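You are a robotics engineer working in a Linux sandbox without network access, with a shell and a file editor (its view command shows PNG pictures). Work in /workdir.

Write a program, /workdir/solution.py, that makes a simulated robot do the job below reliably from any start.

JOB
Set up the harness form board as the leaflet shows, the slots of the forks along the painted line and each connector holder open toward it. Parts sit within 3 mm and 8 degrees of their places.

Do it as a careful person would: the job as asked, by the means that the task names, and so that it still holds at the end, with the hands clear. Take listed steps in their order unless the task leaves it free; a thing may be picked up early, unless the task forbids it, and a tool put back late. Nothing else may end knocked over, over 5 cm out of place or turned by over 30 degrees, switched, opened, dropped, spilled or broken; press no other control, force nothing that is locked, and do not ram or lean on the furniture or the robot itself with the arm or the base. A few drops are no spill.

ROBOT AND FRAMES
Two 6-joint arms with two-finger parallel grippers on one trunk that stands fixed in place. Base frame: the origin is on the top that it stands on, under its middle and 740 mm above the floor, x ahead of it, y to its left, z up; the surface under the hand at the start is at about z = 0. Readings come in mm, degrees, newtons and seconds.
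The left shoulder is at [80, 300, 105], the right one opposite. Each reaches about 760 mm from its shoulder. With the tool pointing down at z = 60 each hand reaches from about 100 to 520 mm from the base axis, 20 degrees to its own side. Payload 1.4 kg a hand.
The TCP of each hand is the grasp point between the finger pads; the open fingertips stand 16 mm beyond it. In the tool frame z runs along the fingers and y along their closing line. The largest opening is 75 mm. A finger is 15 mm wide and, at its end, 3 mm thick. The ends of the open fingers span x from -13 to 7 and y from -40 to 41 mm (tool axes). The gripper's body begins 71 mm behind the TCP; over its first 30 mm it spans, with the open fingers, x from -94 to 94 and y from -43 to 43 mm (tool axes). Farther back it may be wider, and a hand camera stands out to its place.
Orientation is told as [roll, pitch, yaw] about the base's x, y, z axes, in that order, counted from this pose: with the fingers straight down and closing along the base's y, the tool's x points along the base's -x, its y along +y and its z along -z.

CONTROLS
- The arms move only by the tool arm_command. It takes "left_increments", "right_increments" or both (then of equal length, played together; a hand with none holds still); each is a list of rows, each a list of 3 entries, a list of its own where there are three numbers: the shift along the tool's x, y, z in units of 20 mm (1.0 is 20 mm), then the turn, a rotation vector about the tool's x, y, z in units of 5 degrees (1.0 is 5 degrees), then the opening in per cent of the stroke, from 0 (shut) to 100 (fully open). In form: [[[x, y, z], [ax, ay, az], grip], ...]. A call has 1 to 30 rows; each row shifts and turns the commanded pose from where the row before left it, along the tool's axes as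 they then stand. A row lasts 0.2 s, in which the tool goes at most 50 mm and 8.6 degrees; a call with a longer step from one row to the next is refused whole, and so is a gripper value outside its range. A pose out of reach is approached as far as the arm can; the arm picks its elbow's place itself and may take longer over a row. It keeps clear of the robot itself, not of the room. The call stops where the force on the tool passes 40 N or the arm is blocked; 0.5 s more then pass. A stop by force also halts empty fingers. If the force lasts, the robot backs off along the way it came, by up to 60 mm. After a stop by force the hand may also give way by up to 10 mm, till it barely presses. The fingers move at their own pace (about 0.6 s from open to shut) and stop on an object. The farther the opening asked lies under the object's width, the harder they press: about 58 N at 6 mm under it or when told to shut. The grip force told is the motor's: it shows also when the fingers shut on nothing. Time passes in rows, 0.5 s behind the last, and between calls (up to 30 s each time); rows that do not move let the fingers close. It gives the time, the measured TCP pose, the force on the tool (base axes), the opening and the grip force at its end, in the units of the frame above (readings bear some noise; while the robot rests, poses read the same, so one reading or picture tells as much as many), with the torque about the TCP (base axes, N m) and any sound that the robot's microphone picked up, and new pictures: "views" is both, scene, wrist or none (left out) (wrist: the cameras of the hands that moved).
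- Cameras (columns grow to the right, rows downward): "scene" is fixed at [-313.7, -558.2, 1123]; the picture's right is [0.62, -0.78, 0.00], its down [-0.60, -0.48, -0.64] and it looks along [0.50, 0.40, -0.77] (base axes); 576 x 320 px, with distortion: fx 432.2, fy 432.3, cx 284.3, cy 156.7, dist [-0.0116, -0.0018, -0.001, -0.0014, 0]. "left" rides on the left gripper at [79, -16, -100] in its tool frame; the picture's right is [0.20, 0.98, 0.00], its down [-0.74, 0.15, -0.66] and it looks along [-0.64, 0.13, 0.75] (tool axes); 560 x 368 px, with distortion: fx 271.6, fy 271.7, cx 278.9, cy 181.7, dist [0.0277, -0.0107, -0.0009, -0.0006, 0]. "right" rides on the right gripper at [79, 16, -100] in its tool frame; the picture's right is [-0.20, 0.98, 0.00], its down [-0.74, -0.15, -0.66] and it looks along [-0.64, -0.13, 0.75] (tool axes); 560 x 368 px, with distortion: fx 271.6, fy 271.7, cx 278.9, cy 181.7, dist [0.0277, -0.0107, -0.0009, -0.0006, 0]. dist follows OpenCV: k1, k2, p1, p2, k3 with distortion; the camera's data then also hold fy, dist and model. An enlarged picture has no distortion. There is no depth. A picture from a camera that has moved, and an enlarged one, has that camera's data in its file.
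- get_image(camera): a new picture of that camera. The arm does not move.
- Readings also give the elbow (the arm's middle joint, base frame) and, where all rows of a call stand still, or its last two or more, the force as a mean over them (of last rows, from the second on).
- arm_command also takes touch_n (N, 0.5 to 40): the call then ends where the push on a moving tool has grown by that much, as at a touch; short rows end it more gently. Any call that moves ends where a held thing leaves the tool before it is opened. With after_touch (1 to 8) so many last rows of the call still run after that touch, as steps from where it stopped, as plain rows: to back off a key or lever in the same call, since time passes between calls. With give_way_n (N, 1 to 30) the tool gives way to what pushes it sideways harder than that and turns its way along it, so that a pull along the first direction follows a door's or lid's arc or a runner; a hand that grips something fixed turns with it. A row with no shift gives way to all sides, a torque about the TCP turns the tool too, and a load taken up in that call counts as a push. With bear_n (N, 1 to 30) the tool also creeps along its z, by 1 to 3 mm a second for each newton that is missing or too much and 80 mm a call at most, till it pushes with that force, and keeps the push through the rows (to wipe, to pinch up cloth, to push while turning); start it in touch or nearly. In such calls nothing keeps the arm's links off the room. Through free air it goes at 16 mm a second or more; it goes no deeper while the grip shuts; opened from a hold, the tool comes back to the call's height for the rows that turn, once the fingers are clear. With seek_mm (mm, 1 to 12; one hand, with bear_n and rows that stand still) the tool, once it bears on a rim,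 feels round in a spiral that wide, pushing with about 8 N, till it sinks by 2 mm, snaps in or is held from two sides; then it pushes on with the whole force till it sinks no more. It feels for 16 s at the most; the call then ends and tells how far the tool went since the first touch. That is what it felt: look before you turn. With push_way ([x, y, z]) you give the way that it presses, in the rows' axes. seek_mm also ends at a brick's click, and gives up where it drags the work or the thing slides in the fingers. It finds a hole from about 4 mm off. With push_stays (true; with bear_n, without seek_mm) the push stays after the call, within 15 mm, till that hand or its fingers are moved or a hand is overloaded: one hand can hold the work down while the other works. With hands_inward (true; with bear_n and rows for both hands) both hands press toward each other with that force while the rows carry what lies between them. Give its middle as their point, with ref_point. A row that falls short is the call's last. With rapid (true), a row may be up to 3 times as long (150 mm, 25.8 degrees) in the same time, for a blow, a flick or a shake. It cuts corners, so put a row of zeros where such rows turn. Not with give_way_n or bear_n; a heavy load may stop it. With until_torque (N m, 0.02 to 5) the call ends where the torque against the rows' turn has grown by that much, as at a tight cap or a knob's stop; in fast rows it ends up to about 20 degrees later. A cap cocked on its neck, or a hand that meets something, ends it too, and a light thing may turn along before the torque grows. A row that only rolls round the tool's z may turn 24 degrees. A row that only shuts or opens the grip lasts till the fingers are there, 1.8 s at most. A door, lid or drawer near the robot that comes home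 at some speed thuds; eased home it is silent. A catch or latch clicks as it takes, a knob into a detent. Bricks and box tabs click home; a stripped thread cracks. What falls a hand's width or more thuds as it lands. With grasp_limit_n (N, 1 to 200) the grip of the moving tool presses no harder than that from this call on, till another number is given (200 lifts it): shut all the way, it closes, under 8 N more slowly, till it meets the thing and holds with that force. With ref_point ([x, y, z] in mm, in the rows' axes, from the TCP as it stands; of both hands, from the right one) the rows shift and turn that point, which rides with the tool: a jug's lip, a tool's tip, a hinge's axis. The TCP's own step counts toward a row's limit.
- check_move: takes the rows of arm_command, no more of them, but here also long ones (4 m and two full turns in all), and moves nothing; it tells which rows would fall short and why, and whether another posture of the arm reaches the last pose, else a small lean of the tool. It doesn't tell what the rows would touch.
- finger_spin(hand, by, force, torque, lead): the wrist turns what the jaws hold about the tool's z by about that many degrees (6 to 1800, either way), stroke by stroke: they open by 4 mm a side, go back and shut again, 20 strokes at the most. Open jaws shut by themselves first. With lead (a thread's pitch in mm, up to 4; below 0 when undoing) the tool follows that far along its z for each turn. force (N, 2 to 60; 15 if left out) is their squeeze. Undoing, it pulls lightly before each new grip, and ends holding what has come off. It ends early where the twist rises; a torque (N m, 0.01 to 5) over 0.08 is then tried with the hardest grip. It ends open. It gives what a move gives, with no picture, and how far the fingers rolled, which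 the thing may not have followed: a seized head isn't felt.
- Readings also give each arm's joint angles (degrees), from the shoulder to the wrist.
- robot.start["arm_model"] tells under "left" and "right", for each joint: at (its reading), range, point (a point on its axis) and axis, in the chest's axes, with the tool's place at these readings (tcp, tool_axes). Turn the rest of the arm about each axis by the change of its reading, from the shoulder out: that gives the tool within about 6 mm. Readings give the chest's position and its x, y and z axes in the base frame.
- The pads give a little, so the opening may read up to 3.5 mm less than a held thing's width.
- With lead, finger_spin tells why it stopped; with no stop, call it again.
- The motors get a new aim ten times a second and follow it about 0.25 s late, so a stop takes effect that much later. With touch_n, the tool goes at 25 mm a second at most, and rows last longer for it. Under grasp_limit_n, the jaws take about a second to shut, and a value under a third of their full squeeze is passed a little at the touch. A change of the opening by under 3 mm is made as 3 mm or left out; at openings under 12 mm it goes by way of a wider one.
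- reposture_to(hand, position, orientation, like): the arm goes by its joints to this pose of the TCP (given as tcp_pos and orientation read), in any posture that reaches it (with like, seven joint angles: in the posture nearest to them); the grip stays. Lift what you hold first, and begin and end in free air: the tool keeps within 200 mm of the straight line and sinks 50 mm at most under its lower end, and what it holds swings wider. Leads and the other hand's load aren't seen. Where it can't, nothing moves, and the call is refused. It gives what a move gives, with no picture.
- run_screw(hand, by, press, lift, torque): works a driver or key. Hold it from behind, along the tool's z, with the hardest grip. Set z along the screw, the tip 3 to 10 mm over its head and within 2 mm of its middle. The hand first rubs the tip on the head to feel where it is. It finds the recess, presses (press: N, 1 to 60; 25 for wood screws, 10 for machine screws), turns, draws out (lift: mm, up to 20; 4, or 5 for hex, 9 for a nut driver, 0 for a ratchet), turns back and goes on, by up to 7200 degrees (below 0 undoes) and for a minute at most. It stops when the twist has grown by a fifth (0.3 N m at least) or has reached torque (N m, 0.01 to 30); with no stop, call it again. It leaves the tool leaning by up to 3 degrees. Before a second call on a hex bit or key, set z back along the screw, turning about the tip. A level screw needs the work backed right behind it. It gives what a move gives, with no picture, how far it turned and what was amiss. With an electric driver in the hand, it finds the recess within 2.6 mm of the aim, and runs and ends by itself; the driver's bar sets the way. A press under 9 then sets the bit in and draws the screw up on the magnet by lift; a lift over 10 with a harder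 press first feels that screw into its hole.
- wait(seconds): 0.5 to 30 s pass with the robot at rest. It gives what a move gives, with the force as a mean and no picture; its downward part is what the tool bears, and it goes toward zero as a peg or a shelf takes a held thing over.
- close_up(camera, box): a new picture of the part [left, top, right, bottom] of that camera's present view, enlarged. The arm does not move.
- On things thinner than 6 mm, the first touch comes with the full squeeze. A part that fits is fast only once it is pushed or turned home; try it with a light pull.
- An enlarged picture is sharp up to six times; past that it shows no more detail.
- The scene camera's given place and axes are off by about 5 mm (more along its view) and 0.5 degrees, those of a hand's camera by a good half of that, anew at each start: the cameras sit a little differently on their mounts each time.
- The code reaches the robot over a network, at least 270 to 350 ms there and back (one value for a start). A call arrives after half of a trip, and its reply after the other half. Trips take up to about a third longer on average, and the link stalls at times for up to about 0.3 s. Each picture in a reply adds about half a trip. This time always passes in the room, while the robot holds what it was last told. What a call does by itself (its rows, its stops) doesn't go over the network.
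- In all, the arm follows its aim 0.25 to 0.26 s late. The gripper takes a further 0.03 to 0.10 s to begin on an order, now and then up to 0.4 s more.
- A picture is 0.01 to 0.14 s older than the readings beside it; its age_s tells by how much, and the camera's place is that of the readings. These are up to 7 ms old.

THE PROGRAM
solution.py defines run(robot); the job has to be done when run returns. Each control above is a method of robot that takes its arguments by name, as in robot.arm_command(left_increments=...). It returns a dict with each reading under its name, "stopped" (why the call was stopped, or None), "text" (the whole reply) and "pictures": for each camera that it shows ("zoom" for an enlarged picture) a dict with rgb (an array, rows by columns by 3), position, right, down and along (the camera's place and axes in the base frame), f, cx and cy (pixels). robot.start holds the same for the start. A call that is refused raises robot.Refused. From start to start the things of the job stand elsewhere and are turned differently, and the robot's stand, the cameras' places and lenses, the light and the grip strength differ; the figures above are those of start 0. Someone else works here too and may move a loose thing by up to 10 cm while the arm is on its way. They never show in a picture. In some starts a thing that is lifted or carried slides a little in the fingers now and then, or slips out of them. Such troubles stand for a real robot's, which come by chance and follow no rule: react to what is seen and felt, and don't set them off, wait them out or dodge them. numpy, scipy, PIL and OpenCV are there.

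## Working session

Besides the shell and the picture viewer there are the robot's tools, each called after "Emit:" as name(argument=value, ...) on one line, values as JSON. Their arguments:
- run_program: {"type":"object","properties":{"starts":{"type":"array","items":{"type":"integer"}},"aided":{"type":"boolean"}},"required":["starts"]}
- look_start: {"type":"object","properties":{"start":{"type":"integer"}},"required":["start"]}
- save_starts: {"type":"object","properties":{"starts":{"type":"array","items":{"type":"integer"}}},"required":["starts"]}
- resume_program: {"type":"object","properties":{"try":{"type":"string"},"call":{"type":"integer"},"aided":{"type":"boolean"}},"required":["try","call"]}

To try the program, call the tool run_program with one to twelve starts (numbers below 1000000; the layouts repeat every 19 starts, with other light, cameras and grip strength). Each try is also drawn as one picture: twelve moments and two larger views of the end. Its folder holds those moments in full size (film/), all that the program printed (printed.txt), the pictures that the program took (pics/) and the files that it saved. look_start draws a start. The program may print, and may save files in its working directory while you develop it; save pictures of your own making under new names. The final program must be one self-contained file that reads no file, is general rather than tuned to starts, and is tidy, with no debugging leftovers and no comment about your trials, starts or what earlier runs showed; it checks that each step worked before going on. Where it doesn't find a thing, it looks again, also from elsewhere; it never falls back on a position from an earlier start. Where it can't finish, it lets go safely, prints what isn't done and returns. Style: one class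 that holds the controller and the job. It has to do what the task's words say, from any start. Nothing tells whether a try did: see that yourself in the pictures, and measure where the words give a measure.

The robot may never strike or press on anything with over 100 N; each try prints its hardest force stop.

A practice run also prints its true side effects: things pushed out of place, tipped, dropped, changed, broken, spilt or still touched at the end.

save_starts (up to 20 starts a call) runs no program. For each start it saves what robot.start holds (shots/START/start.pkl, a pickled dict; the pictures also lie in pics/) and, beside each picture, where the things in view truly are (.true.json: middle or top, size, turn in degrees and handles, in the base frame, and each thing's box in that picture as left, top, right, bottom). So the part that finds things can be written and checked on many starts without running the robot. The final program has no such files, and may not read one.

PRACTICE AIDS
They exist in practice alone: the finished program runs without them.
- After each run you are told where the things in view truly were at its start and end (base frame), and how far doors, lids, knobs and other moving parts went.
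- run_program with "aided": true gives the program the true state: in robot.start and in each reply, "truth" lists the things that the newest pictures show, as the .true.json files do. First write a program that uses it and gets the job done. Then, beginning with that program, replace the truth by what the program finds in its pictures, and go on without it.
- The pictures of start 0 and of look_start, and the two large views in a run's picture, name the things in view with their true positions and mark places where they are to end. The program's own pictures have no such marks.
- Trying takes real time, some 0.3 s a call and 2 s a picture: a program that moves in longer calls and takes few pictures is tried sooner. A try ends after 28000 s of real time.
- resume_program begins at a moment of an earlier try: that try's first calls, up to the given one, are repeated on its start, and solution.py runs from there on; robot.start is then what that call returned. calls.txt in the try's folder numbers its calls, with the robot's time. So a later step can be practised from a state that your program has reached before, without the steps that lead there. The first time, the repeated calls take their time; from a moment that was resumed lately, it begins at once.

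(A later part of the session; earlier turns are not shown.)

```bash
cd /workdir && cat src/50_job.py
```

```text
# ----------------------------------------------------------------------------------------------------- the job

class FormBoardJob:
    """Finds the board and the parts with the hand cameras and sets the parts, checking each step."""

    def __init__(self, robot):
        self.robot = robot
        self.random = np.random.default_rng(0)
        self.base = np.array([-320.0, 0, 0])
        self.arms = [Record(name=name, side=side, errors=np.zeros((5, 6)), drift=np.eye(4), sightings=[],
                            casts=[], grip=NARROW, held=None) for name, side in (("left", 1), ("right", -1))]
        self.note(robot.start)
        for arm in self.arms:
            arm.mount = self.camera_mount(arm, robot.start["pictures"][arm.name])
            arm.balls = gripper_balls(arm.mount[:3, 3])
        self.table = box(pose(-100 * Z), (2000, 2000, 100))
        self.board = box(pose(BOARD_TOP / 2 * Z), BOARD_HALF)
        self.blocks, self.parts, self.suspects = [], [], []
        self.leaflet = self.leaflet_box(pose((140, 0, 0)), 350)
        self.ground = np.stack(np.meshgrid(np.arange(-350, 400, 2.0), np.arange(-700, 700, 2.0), [0]), -1)[:, :, 0]
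        self.maps = {name: np.zeros(self.ground.shape[:2], np.float32) for name in ("white", "wood")}
        self.cells = np.array(list(product(range(-330, 341, 20), range(-550, 551, 20), [0])), float)
        self.unseen = np.ones(len(self.cells))

    # --------------------------------------------------------------------------------------------- the arms

    def note(self, reply):
        for arm in self.arms:
            if arm.name + "_tcp_pos" in reply:
                arm.q = joint_angles(arm.side, pose((-60, -300 * arm.side, 0)) @ read_tool(reply, arm.name))
                arm.opening = reply[arm.name + "_opening"]
                arm.force = np.array(reply[arm.name + "_wrist_force"])
        return reply

    def other(self, arm):
        return self.arms[arm is self.arms[0]]

    def tool(self, arm, q=None):
        """Where the tool truly is at these joint readings, or at the present ones."""
        return true_frames(arm.side, arm.q if q is None else q, self.base, arm.errors)[6]

    def foot(self, arm):
        return foot_pose(arm.side, self.base, arm.errors)

    def joints(self, arm, T):
        """The joint readings at which the tool truly is at T, and how far they are from a limit."""
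        true = joint_angles(arm.side, inv(self.foot(arm)) @ T)
        q = true - joint_errors(arm.side, true - arm.errors[0], arm.errors)
        return q, self.margin(true, q)

    @staticmethod
    def margin(true, q):
        """How far the joints are from their limits and the elbow from being straight."""
        return np.minimum(joint_margin(q), np.minimum(true[..., 2], q[..., 2]) - ELBOW_BEND - 10)

    def supports(self):
        return [self.table, self.board] + self.blocks

    @staticmethod
    def leaflet_box(edge, half_width):
        """The leaflet, leaning back from its lower edge."""
        return box(edge @ spin(Y, 28) @ pose((40, 0, 150)), (42, half_width, 158))

    def trunk_boxes(self):
        """The robot's mast and the feet of its arms."""
        base = pose((*self.base[:2], 0), self.base[2] * Z)
        return [box(base @ pose(middle), half) for middle, half in TRUNK]

    def robot_boxes(self, arm, whole=False):
        """The robot's trunk and the other arm, which is parked while this one works; with whole also this one."""
        boxes = self.trunk_boxes()
        for each in self.arms:
            frames = true_frames(each.side, each.q if each is arm else PARKED, self.base, each.errors)
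            if whole or each is not arm:
                boxes += [box(frames[1] @ pose((0, 0, 140)), (38, 45, 170)),
                          box(frames[2] @ pose((-30, 0, 125)), (70, 48, 170))]
            if each is not arm:
                boxes += [box(frames[3] @ pose((-38, 0, 40)), (78, 45, 80)),
                          box(frames[6] @ pose((0, 0, -62)), (100, 66, 80))]
        return boxes

    def surroundings(self):
        """The leaflet, and the bounds of the work place: the walls and the neighbouring station."""
        return [self.leaflet, box(pose((510, 0, 0)), (100, 2000, 1000)), box(pose((0, 685, 0)), (2000, 100, 1000)),
                box(pose((-45, -600, 0)), (85, 102, 45)), box(pose((0, -900, 0)), (400, 290, 70)),
                box(pose((320, -860, 0)), (200, 320, 280))]

    def part_boxes(self, but=None):
        return ([box(p.T @ pose(p.shape.middle), p.shape.half) for p in self.parts if p is not but]
                + [box(pose(s.place), (20, 20, 40)) for s in self.suspects])

    def clearance(self, arm, q, opening=None, but=None):
        """The room around the arm and what it holds at each row of joint readings, and its lowest height."""
        frames = true_frames(arm.side, q, self.base, arm.errors)
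        opening = np.reshape(max(arm.grip, arm.opening) if opening is None else opening, (-1, 1, 1))
        centres = [apply(frames[6], arm.balls[:, :3] + opening / 2 * arm.balls[:, 4:] * Y)]
        radii = [arm.balls[:, 3]]
        for link, centre, radius in LINK_BALLS:
            centres.append(apply(frames[link], [centre]))
            radii.append([radius])
        if arm.held and but is None:
            shape, but = arm.held.shape, arm.held
            centres.append(apply(frames[6] @ arm.held.in_hand, np.outer([6, 27, 2 * shape.half[2] - 12], Z)))
            radii.append([7] + [norm(shape.half[:2])] * 2)
        centres, radii = np.concatenate(centres, 1).astype(np.float32), np.concatenate(radii)
        middle = apply(frames[6], (0, 0, -60))
        room = np.full(len(centres), 60.0)
        for b in self.supports() + self.surroundings() + self.robot_boxes(arm) + self.part_boxes(but):
            near = box_distance(middle, b) < (260 if b.half.max() < 40 else 2000)
            if near.any():
                room[near] = np.minimum(room[near], (box_distance(centres[near], b) - radii).min(1))
        return room, (centres[..., 2] - radii).min(1)

    def raised(self, arm, T, shift):
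        """Joint readings for the tool shifted from T, leaning outward no more than the wrist needs; or None."""
        heading = self.base[2] - arm.side * self.joints(arm, T)[0][0]
        leans = np.outer(np.arange(0, 45, 1.5), -spin(Z, heading)[:3, 1])
        q, margin = self.joints(arm, pose(shift) @ turned_about(T[:3, 3], leans) @ T)
        return q[np.argmax(margin > 1.5)] if (margin > 1.5).any() else None

    def between(self, arm, a, b, step):
        """Joint readings after a up to b, with the tool moving at most step mm or a fifth as many degrees each."""
        tools = link_frames(arm.side, np.linspace(a, b, 9))[6]
        moves = twist(inv(tools[:-1]) @ tools[1:])
        length = 8 * max(norm(moves[:, :3], axis=1).max(), 5 * norm(moves[:, 3:], axis=1).max())
        return np.linspace(a, b, int(length / step) + 2)[1:]

    def find_way(self, arm, goal):
        """Joint readings to pass on a clear way to the goal, high above loose things where it can; or None."""
        nodes = [arm.q, goal]
        for q in (arm.q, goal):
            T = self.tool(arm, q)
            up = max(125 - T[2, 3], 25) * Z
            inward = -spin(Z, self.base[2] - arm.side * q[0])[:3, 0]
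            nodes += [self.raised(arm, T, up + more) for more in (0, 40 * Z, 80 * inward, -60 * inward)]
            nodes += [np.r_[q[0], -15, 100, 80, 90, q[5]], np.r_[q[0], PARKED[1:]], np.r_[PARKED[:5], q[5]]]
        nodes = [q for q in nodes if q is not None]
        ends = self.clearance(arm, np.array(nodes[:2]))[0]
        queue, done = [(0.0, True, [0])], set()
        while queue:
            cost, checked, way = heapq.heappop(queue)
            if way[-1] in done:
                continue
            if not checked:
                room, height = self.clearance(arm, self.between(arm, nodes[way[-2]], nodes[way[-1]], 15))
                if room.min() > min([10] + [ends[i] - 1.5 for i in way[-2:] if i < 2]):
                    risk = 2 * np.maximum(25 - room, 0).sum() + 1.5 * np.maximum(80 - height, 0).sum()
                    heapq.heappush(queue, (cost + risk, True, way))
            elif way[-1] == 1:
                return [nodes[i] for i in way[1:]]
            else:
                done.add(way[-1])
                for i in set(range(len(nodes))) - done:
                    length = norm((nodes[i] - nodes[way[-1]]) * (6, 6, 5, 4, 4, 2))
                    heapq.heappush(queue, (cost + length + 20, False, way + [i]))
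        return None

    def rows(self, arm, path):
        """The rows that take the tool from where it is read through these joint readings."""
        tools = link_frames(arm.side, np.vstack([arm.q, path]))[6]
        return [[(move[:3] / 20).tolist(), (move[3:] / 5).tolist(), 100 * arm.grip / STROKE]
                for move in twist(inv(tools[:-1]) @ tools[1:])]

    def send(self, arm, rows, **options):
        """Plays rows; tells whether they ran to their end, and raises if the held part is gone."""
        for first in range(0, len(rows), 30):
            reply = self.note(self.robot.arm_command(**{arm.name + "_increments": rows[first:first + 30]}, **options))
            if arm.held and arm.opening < 6:
                part, arm.held, arm.grip = arm.held, None, NARROW
                part.T = pose(apply(self.tool(arm) @ part.in_hand, part.shape.middle) * (1, 1, 0))
                self.lose(part)
                raise RuntimeError("a part slipped out of the fingers")
            if reply["stopped"] or "out of reach" in reply["text"]:
                return False
        return True

    def follow(self, arm, way, step=36):
        """Goes through joint readings, starting and ending gently."""
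        path = np.vstack([arm.q] + [self.between(arm, a, b, step) for a, b in zip([arm.q] + way, way)])
        path = np.vstack([(2 * path[0] + path[1]) / 3, path[1:-1], (path[-2] + 3 * path[-1]) / 4, path[-1]])
        return self.send(arm, self.rows(arm, path))

    def allowed(self, arm, way):
        """Whether the robot says that it can go through these joint readings."""
        count = 30 // len(way)
        path = np.vstack([np.linspace(a, b, count + 1)[1:] for a, b in zip([arm.q] + way, way)])
        try:
            reply = self.robot.check_move(**{arm.name + "_increments": self.rows(arm, path)})
        except self.robot.Refused:
            return False
        return "short" not in reply["text"]

    def travel(self, arm, goal, then=()):
        """Takes the arm to the goal, if there is a way and the robot could then go on as given."""
        way = self.find_way(arm, goal)
        return (way is not None and (goal is PARKED or self.park(self.other(arm)))
                and self.allowed(arm, way + list(then)) and self.follow(arm, way))

    def park(self, arm):
        """Folds the arm up out of the way, rising out of a tight place first if need be."""
        for _ in range(4):
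            if abs(arm.q - PARKED).max() < 8 or self.travel(arm, PARKED):
                return True
            self.rise(arm, self.place_of(arm), 30)
        return False

    # -------------------------------------------------------------------------------------------- calibration

    @staticmethod
    def camera_mount(arm, picture):
        """The camera's pose in the tool frame, corrected by where the fingers appear."""
        camera = pose(picture["position"])
        camera[:3, :3] = Rotation.from_matrix(np.transpose([picture[k] for k in ("right", "down", "along")])).as_matrix()
        mount = inv(pose((60, 300 * arm.side, 0)) @ link_frames(arm.side, arm.q)[6]) @ camera
        view = make_view(picture, mount)
        view.tints = {"dark": np.clip((4.45 - np.log(view.rgb[..., 0] + 8)) / 0.3, -1, 1)}
        view.depth = np.full(view.size[::-1], 1000, np.float32)
        match = outline_matcher(view, gripper_pieces(arm.opening, 3), "dark")
        fits = [align(view, pose(shift), match, (14, 10, 6, 4, 3, 3), mount, [6, 6, 6, 0.3, 0.3, 0.3])
                for shift in 4 * np.array([0 * X, X, -X, Y, -Y, Z, -Z])]
        return inv(max(fits, key=lambda fit: fit.hits).T) @ mount

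    def sight_board(self, arm, view, learn=True):
        """Measures the camera's pose against the board, if enough of it shows, and learns from that."""
        match, frame = board_matcher(view), self.tool(arm, view.q)
        loose = len(arm.sightings) < 3
        best = None
        for attempt in range(60 if loose else 1):
            jolt = frame @ untwist(min(attempt, 1) * self.random.normal(size=6) * (14, 14, 8, 2, 2, 2)) @ inv(frame)
            reaches = (30, 20, 12, 8, 5, 3, 3) if loose else (8, 5, 3, 3)
            fit = align(view, jolt, match, reaches, frame, [20, 20, 20, 5, 5, 5])
            if best is None or fit.hits * fit.share > best.hits * best.share:
                best = fit
            if best.share > 0.8:
                break
        if best.hits < (200 if loose else 60) or best.share < 0.6:
            return
        if learn:
            covariance = inv(best.information + 1e-3 * np.eye(6)) + np.diag([0.4, 0.4, 0.4, 0.1, 0.1, 0.1]) ** 2
            arm.sightings.append(Record(q=view.q, inverse=inv(frame) @ best.T, weight=inv(np.linalg.cholesky(covariance))))
            self.calibrate()
        view.T = self.camera(arm, view.q)
        view.T = inv(align(view, np.eye(4), match, (5, 3, 3), frame, [1.5, 1.5, 1.5, 0.4, 0.4, 0.4]).T) @ view.T

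    def calibrate(self):
        """Fits the robot's place and the errors of both arms to all sightings of the board."""
        def misses(x):
            found = [x[3:], 1e-3 * (x[:3] - self.base)]
            for arm, errors in zip(self.arms, x[3:].reshape(2, 5, 6) * ERROR_SPREAD):
                if arm.sightings:
                    q, inverse, weight = [np.array([vars(s)[k] for s in arm.sightings]) for k in ("q", "inverse", "weight")]
                    miss = weight @ twist(inverse @ true_frames(arm.side, q, x[:3], errors)[6] @ untwist(errors[4]))[..., None]
                    found.append(miss.ravel())
            return np.concatenate(found)

        start = np.r_[self.base, np.ravel([arm.errors / ERROR_SPREAD for arm in self.arms])]
        x = least_squares(misses, start, loss="soft_l1", f_scale=3, x_scale="jac", max_nfev=12, ftol=1e-3).x
        self.base = x[:3]
        for arm, errors in zip(self.arms, x[3:].reshape(2, 5, 6) * ERROR_SPREAD):
            arm.errors = errors

    def camera(self, arm, q):
        return self.tool(arm, q) @ untwist(arm.errors[4]) @ arm.mount

    def find_board(self):
        """Looks over the table from above each arm's foot till the board is found."""
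        for arm in self.arms:
            self.follow(arm, [PARKED])
        views = []
        for headings in ((-5, 40), (-35, 18, 60), (5, 30)):
            for arm in self.arms:
                for heading in headings:
                    self.follow(arm, [np.array([heading, -18, 100, 86, 90, 0.0])])
< truncated lines 274-339 >
...lain, busy).clip(0, 2000)), view.gripper_depth)
        view.clutter = np.maximum(full_size(view, busy < plain + 1), view.gripper)
        for part in self.parts:
            depth = apply(inv(view.T), self.middle(part))[2]
            if part is not but and depth > 50:
                covered = silhouette(view, part.shape.pieces, inv(view.T) @ part.T, 2) > 0
                view.depth[covered] = np.minimum(view.depth[covered], depth)
                if but is not None and but.colour == part.colour:
                    view.clutter[covered] = 1

    def close_up(self, arm, view, place, but=None):
        """An enlarged picture around a place in the arm's present view; None if the place is outside it."""
        seen = apply(inv(view.T), place)
        uv = pixels(view, seen)
        if seen[2] < 40 or not in_picture(view, uv):
            return None
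        half = view.size / 2 * np.clip(90 * view.f * norm(seen) / seen[2] ** 2 / view.size[1], 1 / 6, 0.8)
        uv = np.clip(uv, half, view.size - half)
        left, top, right, bottom = np.r_[uv - half, uv + half].round().astype(int).tolist()
        reply = self.robot.close_up(camera=arm.name, box=[left, top, right, bottom])
        near = self.view_of(arm, reply["pictures"]["zoom"], view.T)
        near.rgb *= np.divide(cv2.mean(view.rgb[top:bottom, left:right])[:3], cv2.mean(near.rgb)[:3])
        near.tints = tints(near.rgb)
        self.mark_known(arm, near, but)
        return near

    def look(self, arm, but=None, learn=True):
        view = self.picture(arm)
        self.sight_board(arm, view, learn)
        arm.drift = self.camera(arm, view.q) @ inv(view.T)
        if arm.held:
            arm.held.T = view.T @ inv(arm.mount) @ arm.held.in_hand
        self.take_in(arm, view, but)
        return view

    def chart(self, view):
        """Enters in the maps where the picture shows white and wooden things on the table."""
        points = [apply(inv(view.T), self.ground + height * Z) for height in (0, BOARD_TOP)]
        low, high = [pixels(view, p) for p in points]
        weight = 0.6 * np.clip(2 - norm(points[0], axis=2) / 350, 0, 1) * (points[1][..., 2] > 40)
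        for uv in (low, high):
            weight *= in_picture(view, uv) & (sample(view.gripper, uv) == 0)
        table, white, wood = [np.maximum(view.tints[name], 0) for name in ("table", "white", "wood")]
        for name, value in (("white", sample(white - table - wood, low)),
                            ("wood", np.minimum(sample(wood - table - white, low), sample(wood - table - white, high)))):
            self.maps[name] += weight * abs(value) * (np.sign(value) - self.maps[name])

    def find_rectangle(self, name, half, rim, middle, reach, turns, open_behind=False):
        """The pose within reach of middle at which a rectangle fits one of the maps best, and how well."""
        size = int(norm(np.add(half[:2], rim)) / 2) + 1
        around = 2.0 * np.stack(np.meshgrid(*[np.arange(-size, size + 1)] * 2, [0]), -1)[:, :, 0]
        span = np.array(reach) // 2
        chart = cv2.getRectSubPix(np.pad(np.tanh(3 * self.maps[name]), 1), 2 * (span + size) + 1,
                                  (middle - self.ground[0, 0])[:2] / 2 + 1)
        best = None, -np.inf
        for turn in turns:
            local = apply(spin(Z, -turn), around)[..., :2]
            beyond = (abs(local) - half[:2]).max(-1)
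            template = np.clip(-beyond, -1, 1) * (abs(beyond) < rim) * ~(open_behind & (local[..., 0] > 0))
            _, score, _, at = cv2.minMaxLoc(cv2.matchTemplate(chart, template.astype(np.float32), cv2.TM_CCORR))
            if score / abs(template).sum() > best[1]:
                best = pose(middle + np.r_[2 * (at - span), 0], turn * Z), score / abs(template).sum()
        return best

    def place_furniture(self):
        """Finds the leaflet and the two peg blocks in the maps."""
        place, score = self.find_rectangle("white", (40, 210), 20, 240 * X, (160, 200), range(-24, 25, 2), True)
        if score > 0.3:
            self.leaflet = self.leaflet_box(place @ pose(-40 * X), 222)
        self.blocks = []
        for side in (-1, 1):
            place, score = self.find_rectangle("wood", BLOCK_HALF, 30, 320 * side * Y, (160, 160), range(-90, 90, 6))
            turns = twist(place)[5] + np.arange(-5, 6)
            place, score = self.find_rectangle("wood", BLOCK_HALF, 10, place[:3, 3], (16, 16), turns)
            if score > 0.15:
                self.blocks.append(box(place @ pose(BOARD_TOP / 2 * Z), BLOCK_HALF))

    def take_in(self, arm, view, but=None):
        """Brings the maps and the lists of parts and suspects up to date with a picture, all but one part."""
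        self.chart(view)
        self.mark_known(arm, view)
        explained = {colour: view.gripper.copy() for colour in KINDS}
        for part in list(self.parts):
            C = inv(view.T) @ part.T
            middle = apply(C, part.shape.middle)
            if middle[2] < 50:
                continue
            covered = silhouette(view, part.shape.pieces, C) > 0
            shown = covered & (view.depth > middle[2] - 20)
            around = silhouette(view, part.shape.pieces, C, 3 + 0.015 * middle[2])
            if part is not but and in_picture(view, pixels(view, middle), 20) and shown.sum() > 0.7 * covered.sum():
                if (view.tints[part.colour][around > view.gripper] > 0).sum() > 0.45 * shown.sum():
                    part.seen = view
                elif norm(middle) < 450:
                    if not self.examine(arm, view, part):
                        self.lose(part)
                        continue
                    around = silhouette(view, part.shape.pieces, inv(view.T) @ part.T, 5)
            explained[part.colour] |= around
        found = [(colour, *blob) for colour in KINDS for blob in self.blobs(view, colour, explained[colour])]
        earlier = self.suspects
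        self.suspects = [s for s in earlier if not self.shows(view, s.place[None] * (1, 1, 0))[0]]
        for colour, place, whole in found:
            if but is None or but.colour != colour or norm(self.middle(but) - place) > 45:
                self.register(arm, view, colour, place, whole, earlier)
        self.unseen[self.shows(view, self.cells)] *= 0.1

    @staticmethod
    def shows(view, places):
        """Whether a part at each of these places on the table would show whole and near."""
        offsets = np.array([(0, 0, 60), (25, 0, 25), (-25, 0, 25), (0, 25, 25), (0, -25, 25)])
        points = apply(inv(view.T), places + offsets[:, None])
        return (visible(view, points * 0.9) & (norm(points, axis=2) < 480)).all(0)

    def blobs(self, view, colour, explained):
        """The places of patches of a colour that may be parts, and whether each shows whole and near."""
        mask = ((view.tints[colour] > 0) & (explained == 0)).astype(np.uint8)
        free = mask * (view.clutter == 0)
        width = cv2.distanceTransform(free, cv2.DIST_L2, 3) * view.ground / view.f
        count, labels = cv2.connectedComponents(free)
        for label in np.unique(labels[width > (10 if colour == "black" else 5)]):
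            patch = (labels == label).astype(np.uint8)
            uv = np.argwhere(patch)[:, ::-1].astype(float)
            way, depth = rays(view, uv.mean(0)), np.median(view.ground[patch > 0])
            place = view.T[:3, 3] + way * (depth + 22 / min(way[2], -0.2))
            area = len(uv) * (depth / view.f) ** 2 / norm(way)
            if 150 < area < 8000 and norm(self.cells - place, axis=1).min() < 55:
                cut = (cv2.dilate(patch, np.ones((5, 5))) & view.gripper).any() or not in_picture(view, uv).all()
                yield place, not cut and norm(place - view.T[:3, 3]) < 480

    def register(self, arm, view, colour, place, whole, earlier):
        """Enters a patch of colour as a part if its pose can be made out, else as a suspect."""
        def same(suspect):
            return suspect.colour == colour and norm(suspect.place - place) < 70

        looks = max([s.looks for s in earlier if same(s)] + [[]], key=len)
        self.suspects = [s for s in self.suspects if not same(s)]
        shape = SHAPES[KINDS[colour]]
        part = Record(colour=colour, shape=shape, T=pose(place - shape.middle), lead=0, seen=view)
        if not (whole and self.examine(arm, view, part)):
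            self.suspects.append(Record(colour=colour, place=place, looks=looks))
            return
        twins = [p for p in self.parts if p.colour == colour and p is not arm.held]
        if twins:
            gaps = np.array([norm(self.middle(p) - self.middle(part)) for p in twins])
            if gaps.min() < 15:
                self.forget(twins[np.argmin(gaps)])
            elif colour not in self.missing():
                self.lose(twins[np.argmin(gaps + [500 * (p.seen is view or self.is_home(p)) for p in twins])])
        self.parts.append(part)

    def examine(self, arm, view, part):
        """Finds the part's pose anew in an enlarged picture; tells whether that worked."""
        near = self.close_up(arm, view, self.middle(part), part)
        if near is None:
            return False
        fit = identify(near, part, self.middle(part), self.supports())
        if fit.doubt < FAIR_FIT:
            part.T, part.lead = at_rest(part.shape, fit.T, view.T[:3, 3], self.supports()), fit.lead
        return fit.doubt < FAIR_FIT

    def forget(self, part):
        self.parts = [p for p in self.parts if p is not part]

    def lose(self, part):
        """Strikes a part off the list and marks the table around its last place as unseen."""
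        self.forget(part)
        self.suspects.append(Record(colour=part.colour, place=self.middle(part), looks=[]))
        self.unseen[norm(self.cells - self.middle(part), axis=1) < 140] = 5

    @staticmethod
    def middle(part):
        return apply(part.T, part.shape.middle)

    @staticmethod
    def in_sight(cameras, points):
        """For each camera pose, which points lie in the part of its picture that the shut fingers leave free."""
        x, y, z = np.moveaxis(apply(inv(cameras), points), -1, 0)
        return (abs(x) < 0.95 * z - 40) & (y > 35 - 0.65 * z) & (y < np.minimum(1.7 * abs(x) - 0.2 * z, 0.38 * z) - 30)

    def go_looking(self, arm, targets, distances, worth, room=20):
        """Takes the arm to the posture worth most among many from which its camera sees one of the targets."""
        count, arm.grip = 6000, NARROW
        heading, tilt, roll, distance, aside = self.random.uniform(
            (0, 0, 0, distances[0], -22), (360, 55, 360, distances[1], 22), (count, 5)).T
        cameras = (pose(targets[self.random.integers(len(targets), size=count)]) @ spin(Z, heading) @ spin(Y, 180 - tilt)
                   @ pose(np.outer(-distance, Z), np.outer(roll, Z)) @ spin(Y, aside) @ spin(X, -22))
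        q, margin = self.joints(arm, cameras @ inv(arm.mount))
        usable = (margin > 3) & (abs(q[:, 0]) < 115) & (abs(q[:, 4] - 90) < 55) & (q[:, 1] > -50)
        q, cameras = q[usable], cameras[usable]
        if not len(q):
            return False
        value = worth(q, cameras)
        order = np.argsort(0.15 * norm((q - arm.q) * (1, 1, 1, 1, 1, 0.7), axis=1) - value)[:300]
        free, height = self.clearance(arm, q[order])
        order = order[(free > room) & (height > 65 + room) & (value[order] > 0)]
        return any(self.travel(arm, goal) for goal in q[order[:8]])

    def unhidden(self, arm, cameras, points):
        """For each camera pose, which points are in sight, near enough and not behind anything."""
        ways = points - cameras[:, None, :3, 3]
        shown = self.in_sight(cameras, points) & (norm(ways, axis=2) < 440)
        eyes = np.broadcast_to(cameras[:, None, :3, 3], ways.shape)
        shown[shown] = ray_range(eyes[shown], ways[shown], [self.leaflet] + self.robot_boxes(arm)) > 0.99
        return shown

    def nearest_arms(self, place):
        return sorted(self.arms, key=lambda arm: norm(self.tool(arm, PARKED)[:2, 3] - place[:2]))

    def look_at(self, place, looks):
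        """Brings a camera to see a place from a new side, which joins the looks; gives the arm, or None."""
        points = place + 15 * np.array([X, -X, Y, -Y, Z])
        for arm in self.nearest_arms(place):
            def worth(q, cameras):
                ways = cameras[:, :3, 3] - place
                novelty = np.min([angle_between(unit(ways), way) for way in looks + [Z]], 0)
                plain = ray_range(place, -unit(ways), [self.leaflet] + self.robot_boxes(arm), 20) > 80
                return self.unhidden(arm, cameras, points).all(1) * (100 + np.minimum(novelty, 40) + 40 * plain
                                                                     - 0.15 * norm(ways, axis=1))

            if self.go_looking(arm, place[None], (170, 400), worth):
                looks.append(unit(self.camera(arm, arm.q)[:3, 3] - place))
                return arm
        looks.append(Z)
        return None

    def missing(self):
        """The colours of which fewer parts are known than the leaflet calls for."""
        return {colour for colour in GOALS if sum(p.colour == colour for p in self.parts) < len(GOALS[colour])}

    def survey(self, patience):
        """Searches the table till all parts are known or so many looks are spent, the places not yet seen first."""
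        likely = np.where((abs(self.cells[:, :2]) < (270, 480)).all(1), 1, 0.15)
        for b in self.trunk_boxes() + self.surroundings():
            likely *= box_distance(self.cells + 10 * Z, b) > 10
        likely *= ray_range(self.cells, np.tile(Z, (len(self.cells), 1)), [self.leaflet]) > 1000
        arm = max(self.arms, key=lambda a: abs(a.q - PARKED).max())
        for _ in range(patience):
            if not self.missing():
                break
            doubtful = [s for s in self.suspects if s.colour in self.missing() and len(s.looks) < 4]
            mine = [s for s in doubtful if self.nearest_arms(s.place)[0] is arm]
            own = arm.side * (self.cells[:, 1] - self.base[1]) > 0
            weight = self.unseen * likely
            if mine:
                suspect = min(mine, key=lambda s: len(s.looks))
                looker = self.look_at(suspect.place, suspect.looks)
                if looker:
                    self.look(looker)
            elif weight[own].sum() < (0.5 if doubtful else 0.25) * weight.sum():
                arm = self.other(arm)
            else:
                chosen = self.random.choice(len(weight), 150, p=weight / weight.sum())
                targets = self.cells[chosen] + 25 * Z
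                if self.go_looking(arm, targets, (240, 400), lambda q, c: 4.0 * self.unhidden(arm, c, targets).sum(1)):
                    view = self.look(arm)
                    self.unseen[self.unhidden(arm, view.T[None], self.cells + 25 * Z)[0]] *= 0.5
                else:
                    self.unseen[own] *= 0.5
        self.place_furniture()
```

```bash
cd /workdir && cat src/60_work.py src/80_run.py
```

```text
    # ----------------------------------------------------------------------------------------------- planning

    def room_for(self, part, places):
        """How far the places are from other parts and from what stands around."""
        boxes = self.part_boxes(part) + self.surroundings() + self.trunk_boxes()
        return np.min([box_distance(places, b) for b in boxes], 0)

    def awkwardness(self, places):
        """How far the places are from the distance at which an arm works best."""
        return np.min([abs(norm((places - self.foot(arm)[:3, 3])[:, :2], axis=1) - 330) for arm in self.arms], 0)

    def free_seats(self, part, seats):
        """Those of the seats that no other part stands in or lies over."""
        return [T for T, room in zip(seats, self.room_for(part, apply(seats, 25 * Z))) if room > 22]

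    @staticmethod
    def is_at(part, goal):
        shift, turn = pose_difference(part.shape, part.T, goal)
        return shift < 0.1 and turn < 0.1

    def is_home(self, part):
        return any(self.is_at(part, goal) for goal in GOALS[part.colour])

    def open_goals(self, colour):
        return [goal for goal in GOALS[colour] if not any(p.colour == colour and self.is_at(p, goal) for p in self.parts)]

    def beds(self, part, T):
        """Poses in which the part lies as at T on a free patch of the board or the table."""
        on_board = [(x, y, BOARD_TOP) for x in (-55, 0, 55) for y in (-120, -40, 40, 120)]
        places = np.array(on_board + list(product(range(-220, 221, 40), range(-440, 441, 40), [0])), float)
        room = self.room_for(part, places + 10 * Z)
        for b in self.supports()[1:]:
            room = np.where(places[:, 2] > 0, room, np.minimum(room, 10 + box_distance(places, b)))
        chosen = []
        for i in np.argsort(0.3 * self.awkwardness(places) - np.minimum(room, 90) - places[:, 2]):
            if room[i] > 48 and len(chosen) < 8 and all(norm(places[i] - place) > 75 for place in chosen):
                chosen.append(places[i])
        T = pose(-apply(T, part.shape.middle)) @ T
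        T = pose(-gap_under(part.shape, T, [self.table]) * Z) @ T
        return [pose(place, turn * Z) @ T for place in chosen for turn in range(0, 360, 30)]

    def plan(self, part, goal, avoid):
        """The next leg of the best way to get a part to its goal: which arm, which grip, and where to put it.

        The part may wait in a free hole or be laid down on the way. Tool poses near those in avoid are left out.
        """
        tools, widths, grip_costs = grips(part)
        if any(arm.held is part for arm in self.arms):
            tools, widths, grip_costs = np.r_[tools, [inv(part.in_hand)]], np.r_[widths, part.width], np.r_[grip_costs, 10]
            costs = np.full((1, 2, len(tools)), np.inf)
            costs[0, [arm.held is part for arm in self.arms], -1] = 0
        else:
            costs = 0.7 * np.array([[self.pose_costs(arm, part, part.T @ tools, widths, avoid) for arm in self.arms]])
        finals = self.free_seats(part, goal @ part.shape.turns)
        if not finals or np.isinf(costs).all():
            return None
        rest = levelled(part.shape, part.T)[0]
        groups = [finals, self.free_seats(part, SEATS)]
        groups += [self.beds(part, T) for T in ([rest] if abs(rest[2, 2]) < 0.5 else [spin(Y, 90), spin(X, 90)])]
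        spots, checked, best = [part.T], {0}, None
        for level, group in enumerate(filter(len, groups)):
            floor = self.floor_costs(group[0], part.shape, tools, widths)
            usable = np.isfinite(floor)
            spots, costs = spots + group, np.r_[costs, np.tile(floor, (len(group), 2, 1))]
            for number, arm in enumerate(self.arms):
                costs[-len(group):, number, usable] += self.reach_costs(arm, np.array(group)[:, None] @ tools[usable], avoid)
            while True:
                total, legs = cheapest_legs(costs + (grip_costs + LEG_COST) / 2, len(finals))
                unchecked = {leg[2] for leg in legs} - checked
                if not unchecked:
                    break
                for spot, (number, arm) in product(unchecked, enumerate(self.arms)):
                    usable = np.isfinite(costs[spot, number])
                    costs[spot, number, usable] = self.pose_costs(arm, part, spots[spot] @ tools[usable], widths[usable], avoid)
                checked |= unchecked
            if legs:
                number, grip, spot = legs[0]
                best = Record(arm=self.arms[number], grip=tools[grip], width=widths[grip], spot=spots[spot], cost=total,
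                              legs=[(self.arms[n].name, tools[g], spots[s]) for n, g, s in legs])
                if total < (level + 2) * (LEG_COST + 15):
                    break
        return best

    def next_move(self, colour, avoid):
        """The part to move next and where to: one of this colour to its place, or else one that is in the way."""
        goals = self.open_goals(colour)
        loose = [p for p in self.parts if not self.is_home(p)]
        own = [p for p in loose if p.colour == colour]
        if not own or not goals:
            return None
        legs = [[self.plan(part, goal, avoid) for goal in goals] for part in own]
        costs = np.array([[leg.cost if leg else 1000 for leg in row] for row in legs])
        row, column = min(zip(*linear_sum_assignment(costs)), key=lambda pair: costs[pair])
        if legs[row][column]:
            return own[row], goals[column]
        places = np.array([self.middle(p) for p in own] + [goal[:3, 3] for goal in goals])

        def distance(T):
            return norm(places - T[:3, 3], axis=1).min()

        for part in sorted(loose, key=lambda p: distance(p.T)):
            for spare in sorted(self.free_seats(part, SPARE_SEATS), key=distance, reverse=True):
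                if distance(part.T) < 110 < distance(spare) and self.plan(part, spare, avoid):
                    return part, spare
        return None

    def reach_costs(self, arm, tools, avoid):
        """Costs for having the tool at these poses and just above them, as far as the joints go."""
        costs = np.full(tools.shape[:-2], np.inf)
        usable = (tools[..., 2, 2] < -0.45) & (abs(tools[..., 2, 1]) < 0.8)
        for who, T in avoid:
            if who is arm:
                usable &= (norm(tools[..., :3, 3] - T[:3, 3], axis=-1) > 25) | (norm(tools[..., :3, :3] - T[:3, :3], axis=(-2, -1)) > 0.3)
        T = inv(self.foot(arm)) @ tools[usable]
        if len(T):
            low, high = [joint_angles(arm.side, pose(lift * Z) @ T) for lift in (0, LIFT)]
            margin = np.minimum(self.margin(low, low - arm.errors[0]), self.margin(high, high - arm.errors[0]))
            lean = angle_between(T[:, :3, 2], -Z)
            way = norm((low - arm.errors[0] - arm.q) * (1, 1, 1, 1, 1, 0.5), axis=1)
            cost = 15 / np.maximum(margin, 1) + (lean / 15) ** 2 + 15 * abs(T[:, 2, 1]) + 0.05 * np.minimum(way, 80)
            costs[usable] = np.where(margin > 2, cost, np.inf)
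        return costs

    @staticmethod
    def room_costs(tight, wide):
        """Costs for the room that is left around the hand with the narrowest and with the widest opening."""
        return np.where(tight > 0.4, 14 / np.maximum(tight, 0.4) + 6 / np.maximum(wide, 1), np.inf)

    def floor_costs(self, spot, shape, tools, widths):
        """A first guess at the costs for the room between these grips and the top that bears the part."""
        balls, rooms = self.arms[0].balls, []
        top = BOARD_TOP if in_hole(spot) else gap_under(shape, spot, [self.table])
        for gap in (GAPS[-1], GAPS[0]):
            centres = apply(spot @ tools, balls[:, :3] + (widths[:, None, None] + gap) / 2 * balls[:, 4:] * Y)
            over_top = norm((centres - apply(spot, shape.middle))[..., :2], axis=-1) < 45
            rooms.append((centres[..., 2] - balls[:, 3] - top * over_top).min(-1))
        return self.room_costs(*rooms) + 2

    def pose_costs(self, arm, part, tools, widths, avoid):
        """Costs for holding the part with the tool at these poses: for the joints and for the room around."""
        costs = self.reach_costs(arm, tools, avoid)
        usable = np.isfinite(costs)
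        if usable.any():
            q = self.joints(arm, tools[usable])[0]
            costs[usable] += self.room_costs(*[self.clearance(arm, q, widths[usable] + gap, part)[0] for gap in (GAPS[-1], GAPS[0])])
        return costs

    # ----------------------------------------------------------------------------------------------- handling

    def opening_at(self, arm, part, T, width):
        """The widest of the usual openings for which there is room with the tool at T."""
        openings = width + np.array(GAPS)
        room = self.clearance(arm, np.tile(self.joints(arm, T)[0], (len(GAPS), 1)), openings, part)[0]
        return openings[np.argmax(room >= min(room.max(), 3.5) - 0.3)]

    def place_of(self, arm):
        """The tool's pose, as corrected by the last picture."""
        return inv(arm.drift) @ self.tool(arm)

    def glide(self, arm, T, step=10, **options):
        """Moves the tool straight to T."""
        now = self.place_of(arm)
        move = twist(inv(now) @ T)
        count = int(max(norm(move[:3]) / step, norm(move[3:]) / 3)) + 1
        path = self.joints(arm, arm.drift @ now @ untwist(np.outer(np.arange(1, count + 1) / count, move)))[0]
        return self.send(arm, self.rows(arm, path), **options)

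    def approach(self, arm, T, way, heights, tolerance):
        """Nears T along a way by steps, each of which makes up for what the soft joints left over before."""
        for height in heights:
            if not self.glide(arm, pose(height * way) @ T):
                return False
        for _ in range(4):
            miss = self.place_of(arm)[:3, 3] - T[:3, 3]
            miss -= (miss @ way) * way
            if norm(miss) < tolerance:
                break
            self.glide(arm, pose(heights[-1] * way + 0.3 * miss) @ T)
        return norm(miss) < 3

    def set_fingers(self, arm, opening):
        arm.grip = opening
        self.send(arm, self.rows(arm, [arm.q] * 2))

    def way_out(self, T):
        """The way from a grip that is nearest to straight up and runs along the pads."""
        return unit(Z - T[2, 1] * T[:3, 1])

    def hover(self, arm, T, height, back=0):
        """Takes the tool to a place above T, and back from it along the fingers, from which it can go down to T."""
        out = self.way_out(T)
        above = self.raised(arm, T, height * out - back * T[:3, 2])
        return above is not None and self.travel(arm, above, self.joints(arm, np.array([pose(LIFT * out) @ T, T]))[0])

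    def over(self, arm, T):
        """Whether the tool is about above T."""
        now = self.place_of(arm)
        offset = now[:3, 3] - T[:3, 3]
        return norm(np.cross(offset, self.way_out(T))) < 20 and norm(twist(inv(T) @ now)[3:]) < 22

    def pick(self, part, goal, avoid):
        """Looks at the part from just above, grips it and lifts it; gives the leg that this begins, or None."""
        seen = None
        for _ in range(12):
            leg = self.plan(part, goal, avoid)
            if leg is None:
                break
            arm, T = leg.arm, part.T @ leg.grip
            arm.grip = self.opening_at(arm, part, T, leg.width)
            if seen is arm and self.over(arm, T @ pose(-STAND_OFF * Z)):
                self.take(arm, part, leg, avoid)
                return leg if arm.held else None
            seen = None
            if not self.hover(arm, T, LIFT + 5, STAND_OFF):
                avoid.append((arm, T))
            elif self.examine(arm, self.look(arm, part), part):
                self.place_furniture()
                seen = arm
            else:
                avoid.append((arm, T))
                self.lose(part)
                break
        return None

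    def take(self, arm, part, leg, avoid):
        """Goes down from above the part, shuts the fingers and rises; they hold it if they stop at its width."""
        T, opening = part.T @ leg.grip, arm.grip
        out = self.way_out(T)
        self.rise(arm, T, 42)
        if self.approach(arm, T, out, (LIFT, 8), 1.5) and self.approach(arm, T, out, (3, 0), 3):
            self.set_fingers(arm, 0)
            if abs(arm.opening + 1 - leg.width) < 4:
                arm.held, part.in_hand, part.width = part, inv(leg.grip), leg.width
                self.glide(arm, pose((LIFT + 2) * Z) @ T, 6)
                return
        avoid.append((arm, T))
        self.set_fingers(arm, opening)
        self.withdraw(arm, T)

    def rise(self, arm, T, height):
        """Moves the tool from near T to a height above it, if the wrist allows that."""
        above = self.raised(arm, arm.drift @ T, height * self.way_out(T))
        if above is not None:
            self.follow(arm, [above], 15)

    def withdraw(self, arm, T):
        self.glide(arm, pose(LIFT * self.way_out(T)) @ T, 6)
        self.rise(arm, T @ pose(-STAND_OFF * Z), LIFT + 5)

    def look_in_hand(self, arm, learn=True):
        """Measures how the held part sits in the fingers; tells whether it could be made out."""
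        part = arm.held
        view = self.look(arm, part, learn)
        near = self.close_up(arm, view, self.middle(part), part)
        tool = self.place_of(arm)
        fit = held_pose(near, part, tool)
        if fit.doubt < FAIR_FIT:
            part.in_hand, part.T, part.lead = inv(tool) @ fit.T, fit.T, fit.lead
        return fit.doubt < FAIR_FIT

    def bring(self, arm, goal, spot, avoid):
        """Carries the held part to just above the spot, or above the next best one; gives that spot, or None."""
        part, seen = arm.held, False
        for _ in range(12):
            if np.isinf(self.pose_costs(arm, part, spot[None] @ inv(part.in_hand), np.array([part.width]), avoid)[0]) \
                    or self.room_for(part, apply(spot, [25 * Z]))[0] < 20:
                leg = self.plan(part, goal, avoid)
                if leg is None:
                    break
                spot = leg.spot
            T = spot @ inv(part.in_hand)
            if seen and self.over(arm, T):
                return spot
            seen = self.hover(arm, T, LIFT + 10)
            if seen:
                self.look_in_hand(arm)
            else:
                avoid.append((arm, T))
        return None

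    def press(self, arm, force, turn=0, rows=4, **options):
        """Presses the held part straight down while turning it about its peg; gives the height of the peg's foot."""
        down, foot = -self.place_of(arm)[2, :3], arm.held.in_hand[:3, 3]
        self.send(arm, [[[0, 0, 0], (turn / rows / 5 * down).tolist(), 0]] * rows,
                  bear_n=force, push_way=down.tolist(), ref_point=foot.tolist(), **options)
        return apply(self.place_of(arm), foot)[2]

    def insert(self, arm, spot, attempt):
        """Presses the held part's peg into the hole under it, feeling for it if need be; tells whether it went in."""
        part, entered = arm.held, BOARD_TOP - 7
        if not self.approach(arm, spot @ inv(part.in_hand), Z, (LIFT + 2, PEG_LENGTH + 2.5), 0.7):
            return False
        height = self.press(arm, 7, rows=10)
        for turn in (8, -16, 24, -32, 16):
            if height > entered:
                height = self.press(arm, 6, turn)
        if height > entered and attempt:
            height = self.press(arm, 12, seek_mm=4)
        if spot[2, 3] + 1 < height < entered:
            self.press(arm, 16, rows=6)
        self.look_in_hand(arm, learn=False)
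        askew = (twist(part.T)[5] + 45) % 90 - 45
        if in_hole(part.T) and KINDS[part.colour] != "post" and abs(askew) > 2.5:
            self.press(arm, 6, np.clip(askew, -6, 6))
        return in_hole(part.T)

    def put(self, arm, goal, spot, avoid):
        """Puts the held part in its hole, or where it can be gripped better, and checks how it stands."""
        part = arm.held
        for attempt in range(4):
            spot = self.bring(arm, goal, spot, avoid)
            if spot is None:
                break
            T = spot @ inv(part.in_hand)
            if self.insert(arm, spot, attempt) if in_hole(spot) else self.lower(arm, T):
                self.release(arm, spot)
                break
            self.glide(arm, pose((LIFT + 2) * Z) @ T, 6)
            if KINDS[part.colour] == "post":
                part.in_hand = part.in_hand @ spin(Z, 36)
        if arm.held:
            self.lay_down(arm)
        self.confirm(arm, part)

    def lower(self, arm, T):
        """Lowers the held part till it rests on what is under it; tells whether that is at T."""
        self.approach(arm, T, Z, (LIFT, 5), 3)
        self.press(arm, 3, rows=6)
        return self.place_of(arm)[2, 3] < T[2, 3] + 5

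    def lay_down(self, arm):
        """Gets rid of the held part on a free patch nearby, whichever way it hangs in the fingers."""
        part = arm.held
        beds = self.beds(part, spin(Y, 180) @ part.in_hand) + self.beds(part, self.tool(arm) @ part.in_hand)
        costs = self.reach_costs(arm, np.reshape(beds, (-1, 4, 4)) @ inv(part.in_hand), [])
        for i in np.argsort(costs)[:min(12, np.isfinite(costs).sum())]:
            T = beds[i] @ inv(part.in_hand)
            if self.hover(arm, T, LIFT + 10):
                self.lower(arm, T)
                break
        self.release(arm, self.place_of(arm) @ part.in_hand)

    def release(self, arm, spot):
        part, arm.held, T = arm.held, None, self.place_of(arm)
        part.T = spot
        self.set_fingers(arm, self.opening_at(arm, part, T, part.width))
        self.withdraw(arm, T)

    def drag(self, part):
        """Drags a part toward more room, with the shut fingertips on top of it."""
        top = np.r_[apply(part.T, 23 * Z)[:2], apply(part.T, part.shape.corners)[:, 2].max() + 5]
        ways = apply(spin(Z, np.arange(0, 360, 15)), 40 * X)
        places = self.middle(part) + np.multiply.outer((0.3, 1), ways)
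        room = self.room_for(part, places).clip(None, 60)
        for b in self.supports()[1:] if self.middle(part)[2] < BOARD_TOP + 5 else ():
            room = np.minimum(room, box_distance(places, b))
        way = ways[np.argmax(room.sum(0) - 0.2 * self.awkwardness(places[1]))]
        tools = np.array([pose(top, turn * Z) @ spin(Y, 180 + lean) @ pose(-FINGERTIP * Z)
                          for turn in range(0, 360, 20) for lean in range(-60, 31, 15)])
        costs = np.array([sum(self.pose_costs(arm, part, T, np.zeros(len(T)), []) for T in (tools, pose(way) @ tools))
                          for arm in self.arms])
        for choice in np.argsort(costs, axis=None)[:min(8, np.isfinite(costs).sum())]:
            arm, T = self.arms[choice // len(tools)], tools[choice % len(tools)]
            arm.grip = 0
            if self.hover(arm, T, LIFT + 10) and self.approach(arm, T, Z, (10, 0), 3):
                rows = [[(share * way @ T[:3, :3] / 20).tolist(), [0, 0, 0], 0] for share in [0] * 6 + [0.1] * 10]
                self.send(arm, rows, bear_n=3, push_way=(-T[2, :3]).tolist())
                self.withdraw(arm, pose(way) @ T)
                part.T, part.lead = pose(way / 2) @ part.T, 0
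                self.confirm(None, part)
                return

    def confirm(self, arm, part):
        """Looks at a part till its pose is beyond doubt, from other sides if need be."""
        looks, found = [], False
        for attempt in range(4):
            if attempt:
                arm = self.look_at(self.middle(part), looks)
            if arm and self.examine(arm, self.look(arm, part), part):
                found = True
                if part.lead >= CLEAR_LEAD or KINDS[part.colour] != "holder":
                    break
        if not found:
            self.lose(part)

    # ------------------------------------------------------------------------------------------------ the steps

    def work_on(self, colour, avoid):
        """Moves one part for a step of the leaflet; tells whether there was a move to make."""
        self.empty_hands()
        self.survey(25 if colour in self.missing() else 3)
        move = self.next_move(colour, avoid)
        if move:
            part, goal = move
            leg = self.pick(part, goal, avoid)
            if leg:
                self.put(leg.arm, goal, leg.spot, avoid)
        return bool(move)

    def loosen(self, colour, by_dragging):
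        """Looks again at the loose parts that hold up a step, or drags those that are not in a hole."""
        goals = np.reshape(self.open_goals(colour), (-1, 4, 4))[:, :3, 3]
        for part in [p for p in self.parts if not self.is_home(p)]:
            if part.colour == colour or (norm(goals - self.middle(part), axis=1) < 60).any():
                if by_dragging and not in_hole(part.T):
                    self.drag(part)
                else:
                    self.confirm(None, part)

    def set_parts(self, colour):
        """Carries out one step of the leaflet, starting afresh from what is seen after each mishap."""
        avoid, standstills = [], 0
        for _ in range(10 + 6 * len(GOALS[colour])):
            if not self.open_goals(colour) or standstills == 6:
                return
            try:
                if not self.work_on(colour, avoid):
                    avoid, standstills = [], standstills + 1
                    self.loosen(colour, by_dragging=standstills % 2 == 0)
            except Exception as mishap:
                print("Starting the step afresh:", mishap)

    def empty_hands(self):
        for arm in self.arms:
            if arm.held:
                self.rise(arm, self.place_of(arm), LIFT)
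                self.lay_down(arm)

    def inspect(self):
        """Looks once more at every part that has been set."""
        waiting = [p for p in self.parts if self.is_home(p)]
        while waiting:
            first = waiting.pop(0)
            arm = self.look_at(self.middle(first), [])
            if arm:
                view = self.look(arm)
                waiting = [p for p in waiting if not (p.seen is view and self.examine(arm, view, p))]
                if not self.examine(arm, view, first):
                    self.confirm(None, first)

    def set_up_board(self):
        self.learn_arms()
        self.survey(40)
        for _ in range(3):
            for colour in STEPS:
                self.set_parts(colour)
            self.inspect()
            if not any(self.open_goals(colour) for colour in STEPS):
                return

    def park_arms(self):
        for arm in self.arms:
            self.park(arm)

    def run(self):
        for stage in (self.set_up_board, self.empty_hands, self.park_arms):
            try:
                stage()
            except Exception as mishap:
                print("Stopped:", mishap)
        for colour in STEPS:
            if self.open_goals(colour):
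                print(f"Not done: {len(self.open_goals(colour))} {colour} {KINDS[colour]}(s) not set")
def run(robot):
    FormBoardJob(robot).run()
```

```bash
cd /workdir && sed -n 266,345p src/50_job.py; cat ed.py build.py; ls
```

```text
        """Looks over the table from above each arm's foot till the board is found."""
        for arm in self.arms:
            self.follow(arm, [PARKED])
        views = []
        for headings in ((-5, 40), (-35, 18, 60), (5, 30)):
            for arm in self.arms:
                for heading in headings:
                    self.follow(arm, [np.array([heading, -18, 100, 86, 90, 0.0])])
                    views.append((arm, self.picture(arm)))
                    self.chart(views[-1][1])
                self.follow(arm, [PARKED])
            place, score = self.find_rectangle("white", BOARD_HALF, 30, np.zeros(3), (150, 520), range(-30, 31, 3))
            if score > 0.15:
                self.base = twist(inv(place) @ pose((*self.base[:2], 0), self.base[2] * Z))[[0, 1, 5]]
                for chart in self.maps.values():
                    chart[:] = 0
                for arm, view in sorted(views, key=lambda pair: abs(self.tool(pair[0], pair[1].q)[1, 3])):
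                    view.T = self.camera(arm, view.q)
                    self.sight_board(arm, view)
                if any(arm.sightings for arm in self.arms):
                    return views
        raise RuntimeError("the board was not found")

    def learn_arms(self):
        """Looks at the board from varied postures till the errors of both arms are known."""
        views = self.find_board()
        rim = BOARD_EDGES[0][::8]
        for arm in sorted(self.arms, key=lambda a: -len(a.sightings)):
            def worth(q, cameras):
                known = np.array([s.q for s in arm.sightings] + [arm.q])
                novelty = norm((q[:, None] - known) * (1, 1, 1, 1, 1, 0.5), axis=2).min(1)
                return 150 * self.in_sight(cameras, rim).mean(1) + np.minimum(novelty, 70)

            for _ in range(9):
                if len(arm.sightings) >= 6:
                    break
                if self.go_looking(arm, rim, (230, 380), worth, 55 if len(arm.sightings) < 2 else 30):
                    views.append((arm, self.picture(arm)))
                    self.sight_board(arm, views[-1][1])
                    if len(arm.sightings) > 3:
                        self.take_in(arm, views[-1][1])
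        for arm, view in views:
            view.T = self.camera(arm, view.q)
            self.chart(view)
        self.place_furniture()

    # ------------------------------------------------------------------------------------------------ looking

    def picture(self, arm):
        """A new view from the arm's camera, brought to one brightness and to one colour of the table."""
        reply = self.note(self.robot.get_image(camera=arm.name))
        view = self.view_of(arm, reply["pictures"][arm.name], self.camera(arm, arm.q))
        view.rgb *= 130 / np.median(view.rgb[..., 0][view.gripper == 0])
        table = tints(view.rgb)["table"] > -0.9
        if table.mean() > 0.1:
            arm.casts.append(np.median(view.rgb[table] / (view.rgb[table][:, :1] + 1e-3), 0) / TABLE_COLOUR)
        view.rgb /= np.median(arm.casts or [1], 0)
        view.tints = tints(view.rgb)
        return view

    @staticmethod
    def view_of(arm, picture, T):
        view = make_view(picture, T)
        view.q, (view.gripper, view.gripper_depth) = arm.q, gripper_depth(view, arm.mount, arm.opening)
        return view

    def mark_known(self, arm, view, but=None):
        """Notes for each pixel how far off the first known thing is, and whether colours there may mislead."""
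        ways = rays(view, coarse_grid(view))
        eye = view.T[:3, 3]
        plain = ray_range(eye, ways, self.supports())
        busy = ray_range(eye, ways, self.surroundings() + self.robot_boxes(arm, whole=True), 2)
        view.ground = full_size(view, np.minimum(plain, 2000))
        view.depth = np.minimum(full_size(view, np.minimum(plain, busy).clip(0, 2000)), view.gripper_depth)
        view.clutter = np.maximum(full_size(view, busy < plain + 1), view.gripper)
        for part in self.parts:
            depth = apply(inv(view.T), self.middle(part))[2]
            if part is not but and depth > 50:
                covered = silhouette(view, part.shape.pieces, inv(view.T) @ part.T, 2) > 0
                view.depth[covered] = np.minimum(view.depth[covered], depth)
import re
def sub(f,a,b):
    f='/workdir/'+f; s=open(f).read(); assert s.count(a)==1,(s.count(a),a); open(f,'w').write(s.replace(a,b))
def func(f,name,new):
    """replace a def (method or function) by new text"""
    f='/workdir/'+f; L=open(f).read().split('\n')
    i=[k for k,l in enumerate(L) if re.match(rf'(    )?def {name}\(',l)]; assert len(i)==1,(name,i); i=i[0]
    ind=len(L[i])-len(L[i].lstrip()); j=i+1
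    while j<len(L) and (not L[j].strip() or len(L[j])-len(L[j].lstrip())>ind): j+=1
    while not L[j-1].strip(): j-=1
    if L[i-1].strip().startswith('@'): i-=1
    L[i:j+(0 if new else 1+(ind==0))]=new.strip('\n').split('\n') if new else []; open(f,'w').write('\n'.join(L))
H,G,V,P,J,K='src/10_head.py','src/20_geom.py','src/30_vision.py','src/40_parts.py','src/50_job.py','src/60_work.py'
import glob,sys
body='\n\n'.join(open(f).read() for f in sorted(glob.glob('/workdir/src/[1-8]*.py'))).replace('\n\n\n    #','\n\n    #')
open('/workdir/core.py','w').write(body)
if len(sys.argv)>1 and sys.argv[1]=='final': open('/workdir/solution.py','w').write(body)
elif len(sys.argv)>1: open('/workdir/solution.py','w').write(body+'\n\n'+open('/workdir/devwrap.py').read()+('\n\n'+open(sys.argv[1]).read() if sys.argv[1]!='dev' else ''))
__pycache__
an1.py
an2.py
an3.py
an4.py
an5.py
build.py
core.py
devwrap.py
dl.py
dv.py
e1.py
e2.py
e3.py
e4.py
e5.py
e6.py
e7.py
e8.py
e9.py
ed.py
hs.py
ids.py
lay.py
lib.py
pics
rep.py
runs
seg.py
shots
solution.py
src
start0
t1.py
t10.py
t11.py
t12.py
t2.py
t3.py
t4.py
t5.py
t6.py
t7.py
t8.py
t9.py
tmp
x1.py
x2.py
x3.py
x4.py
```

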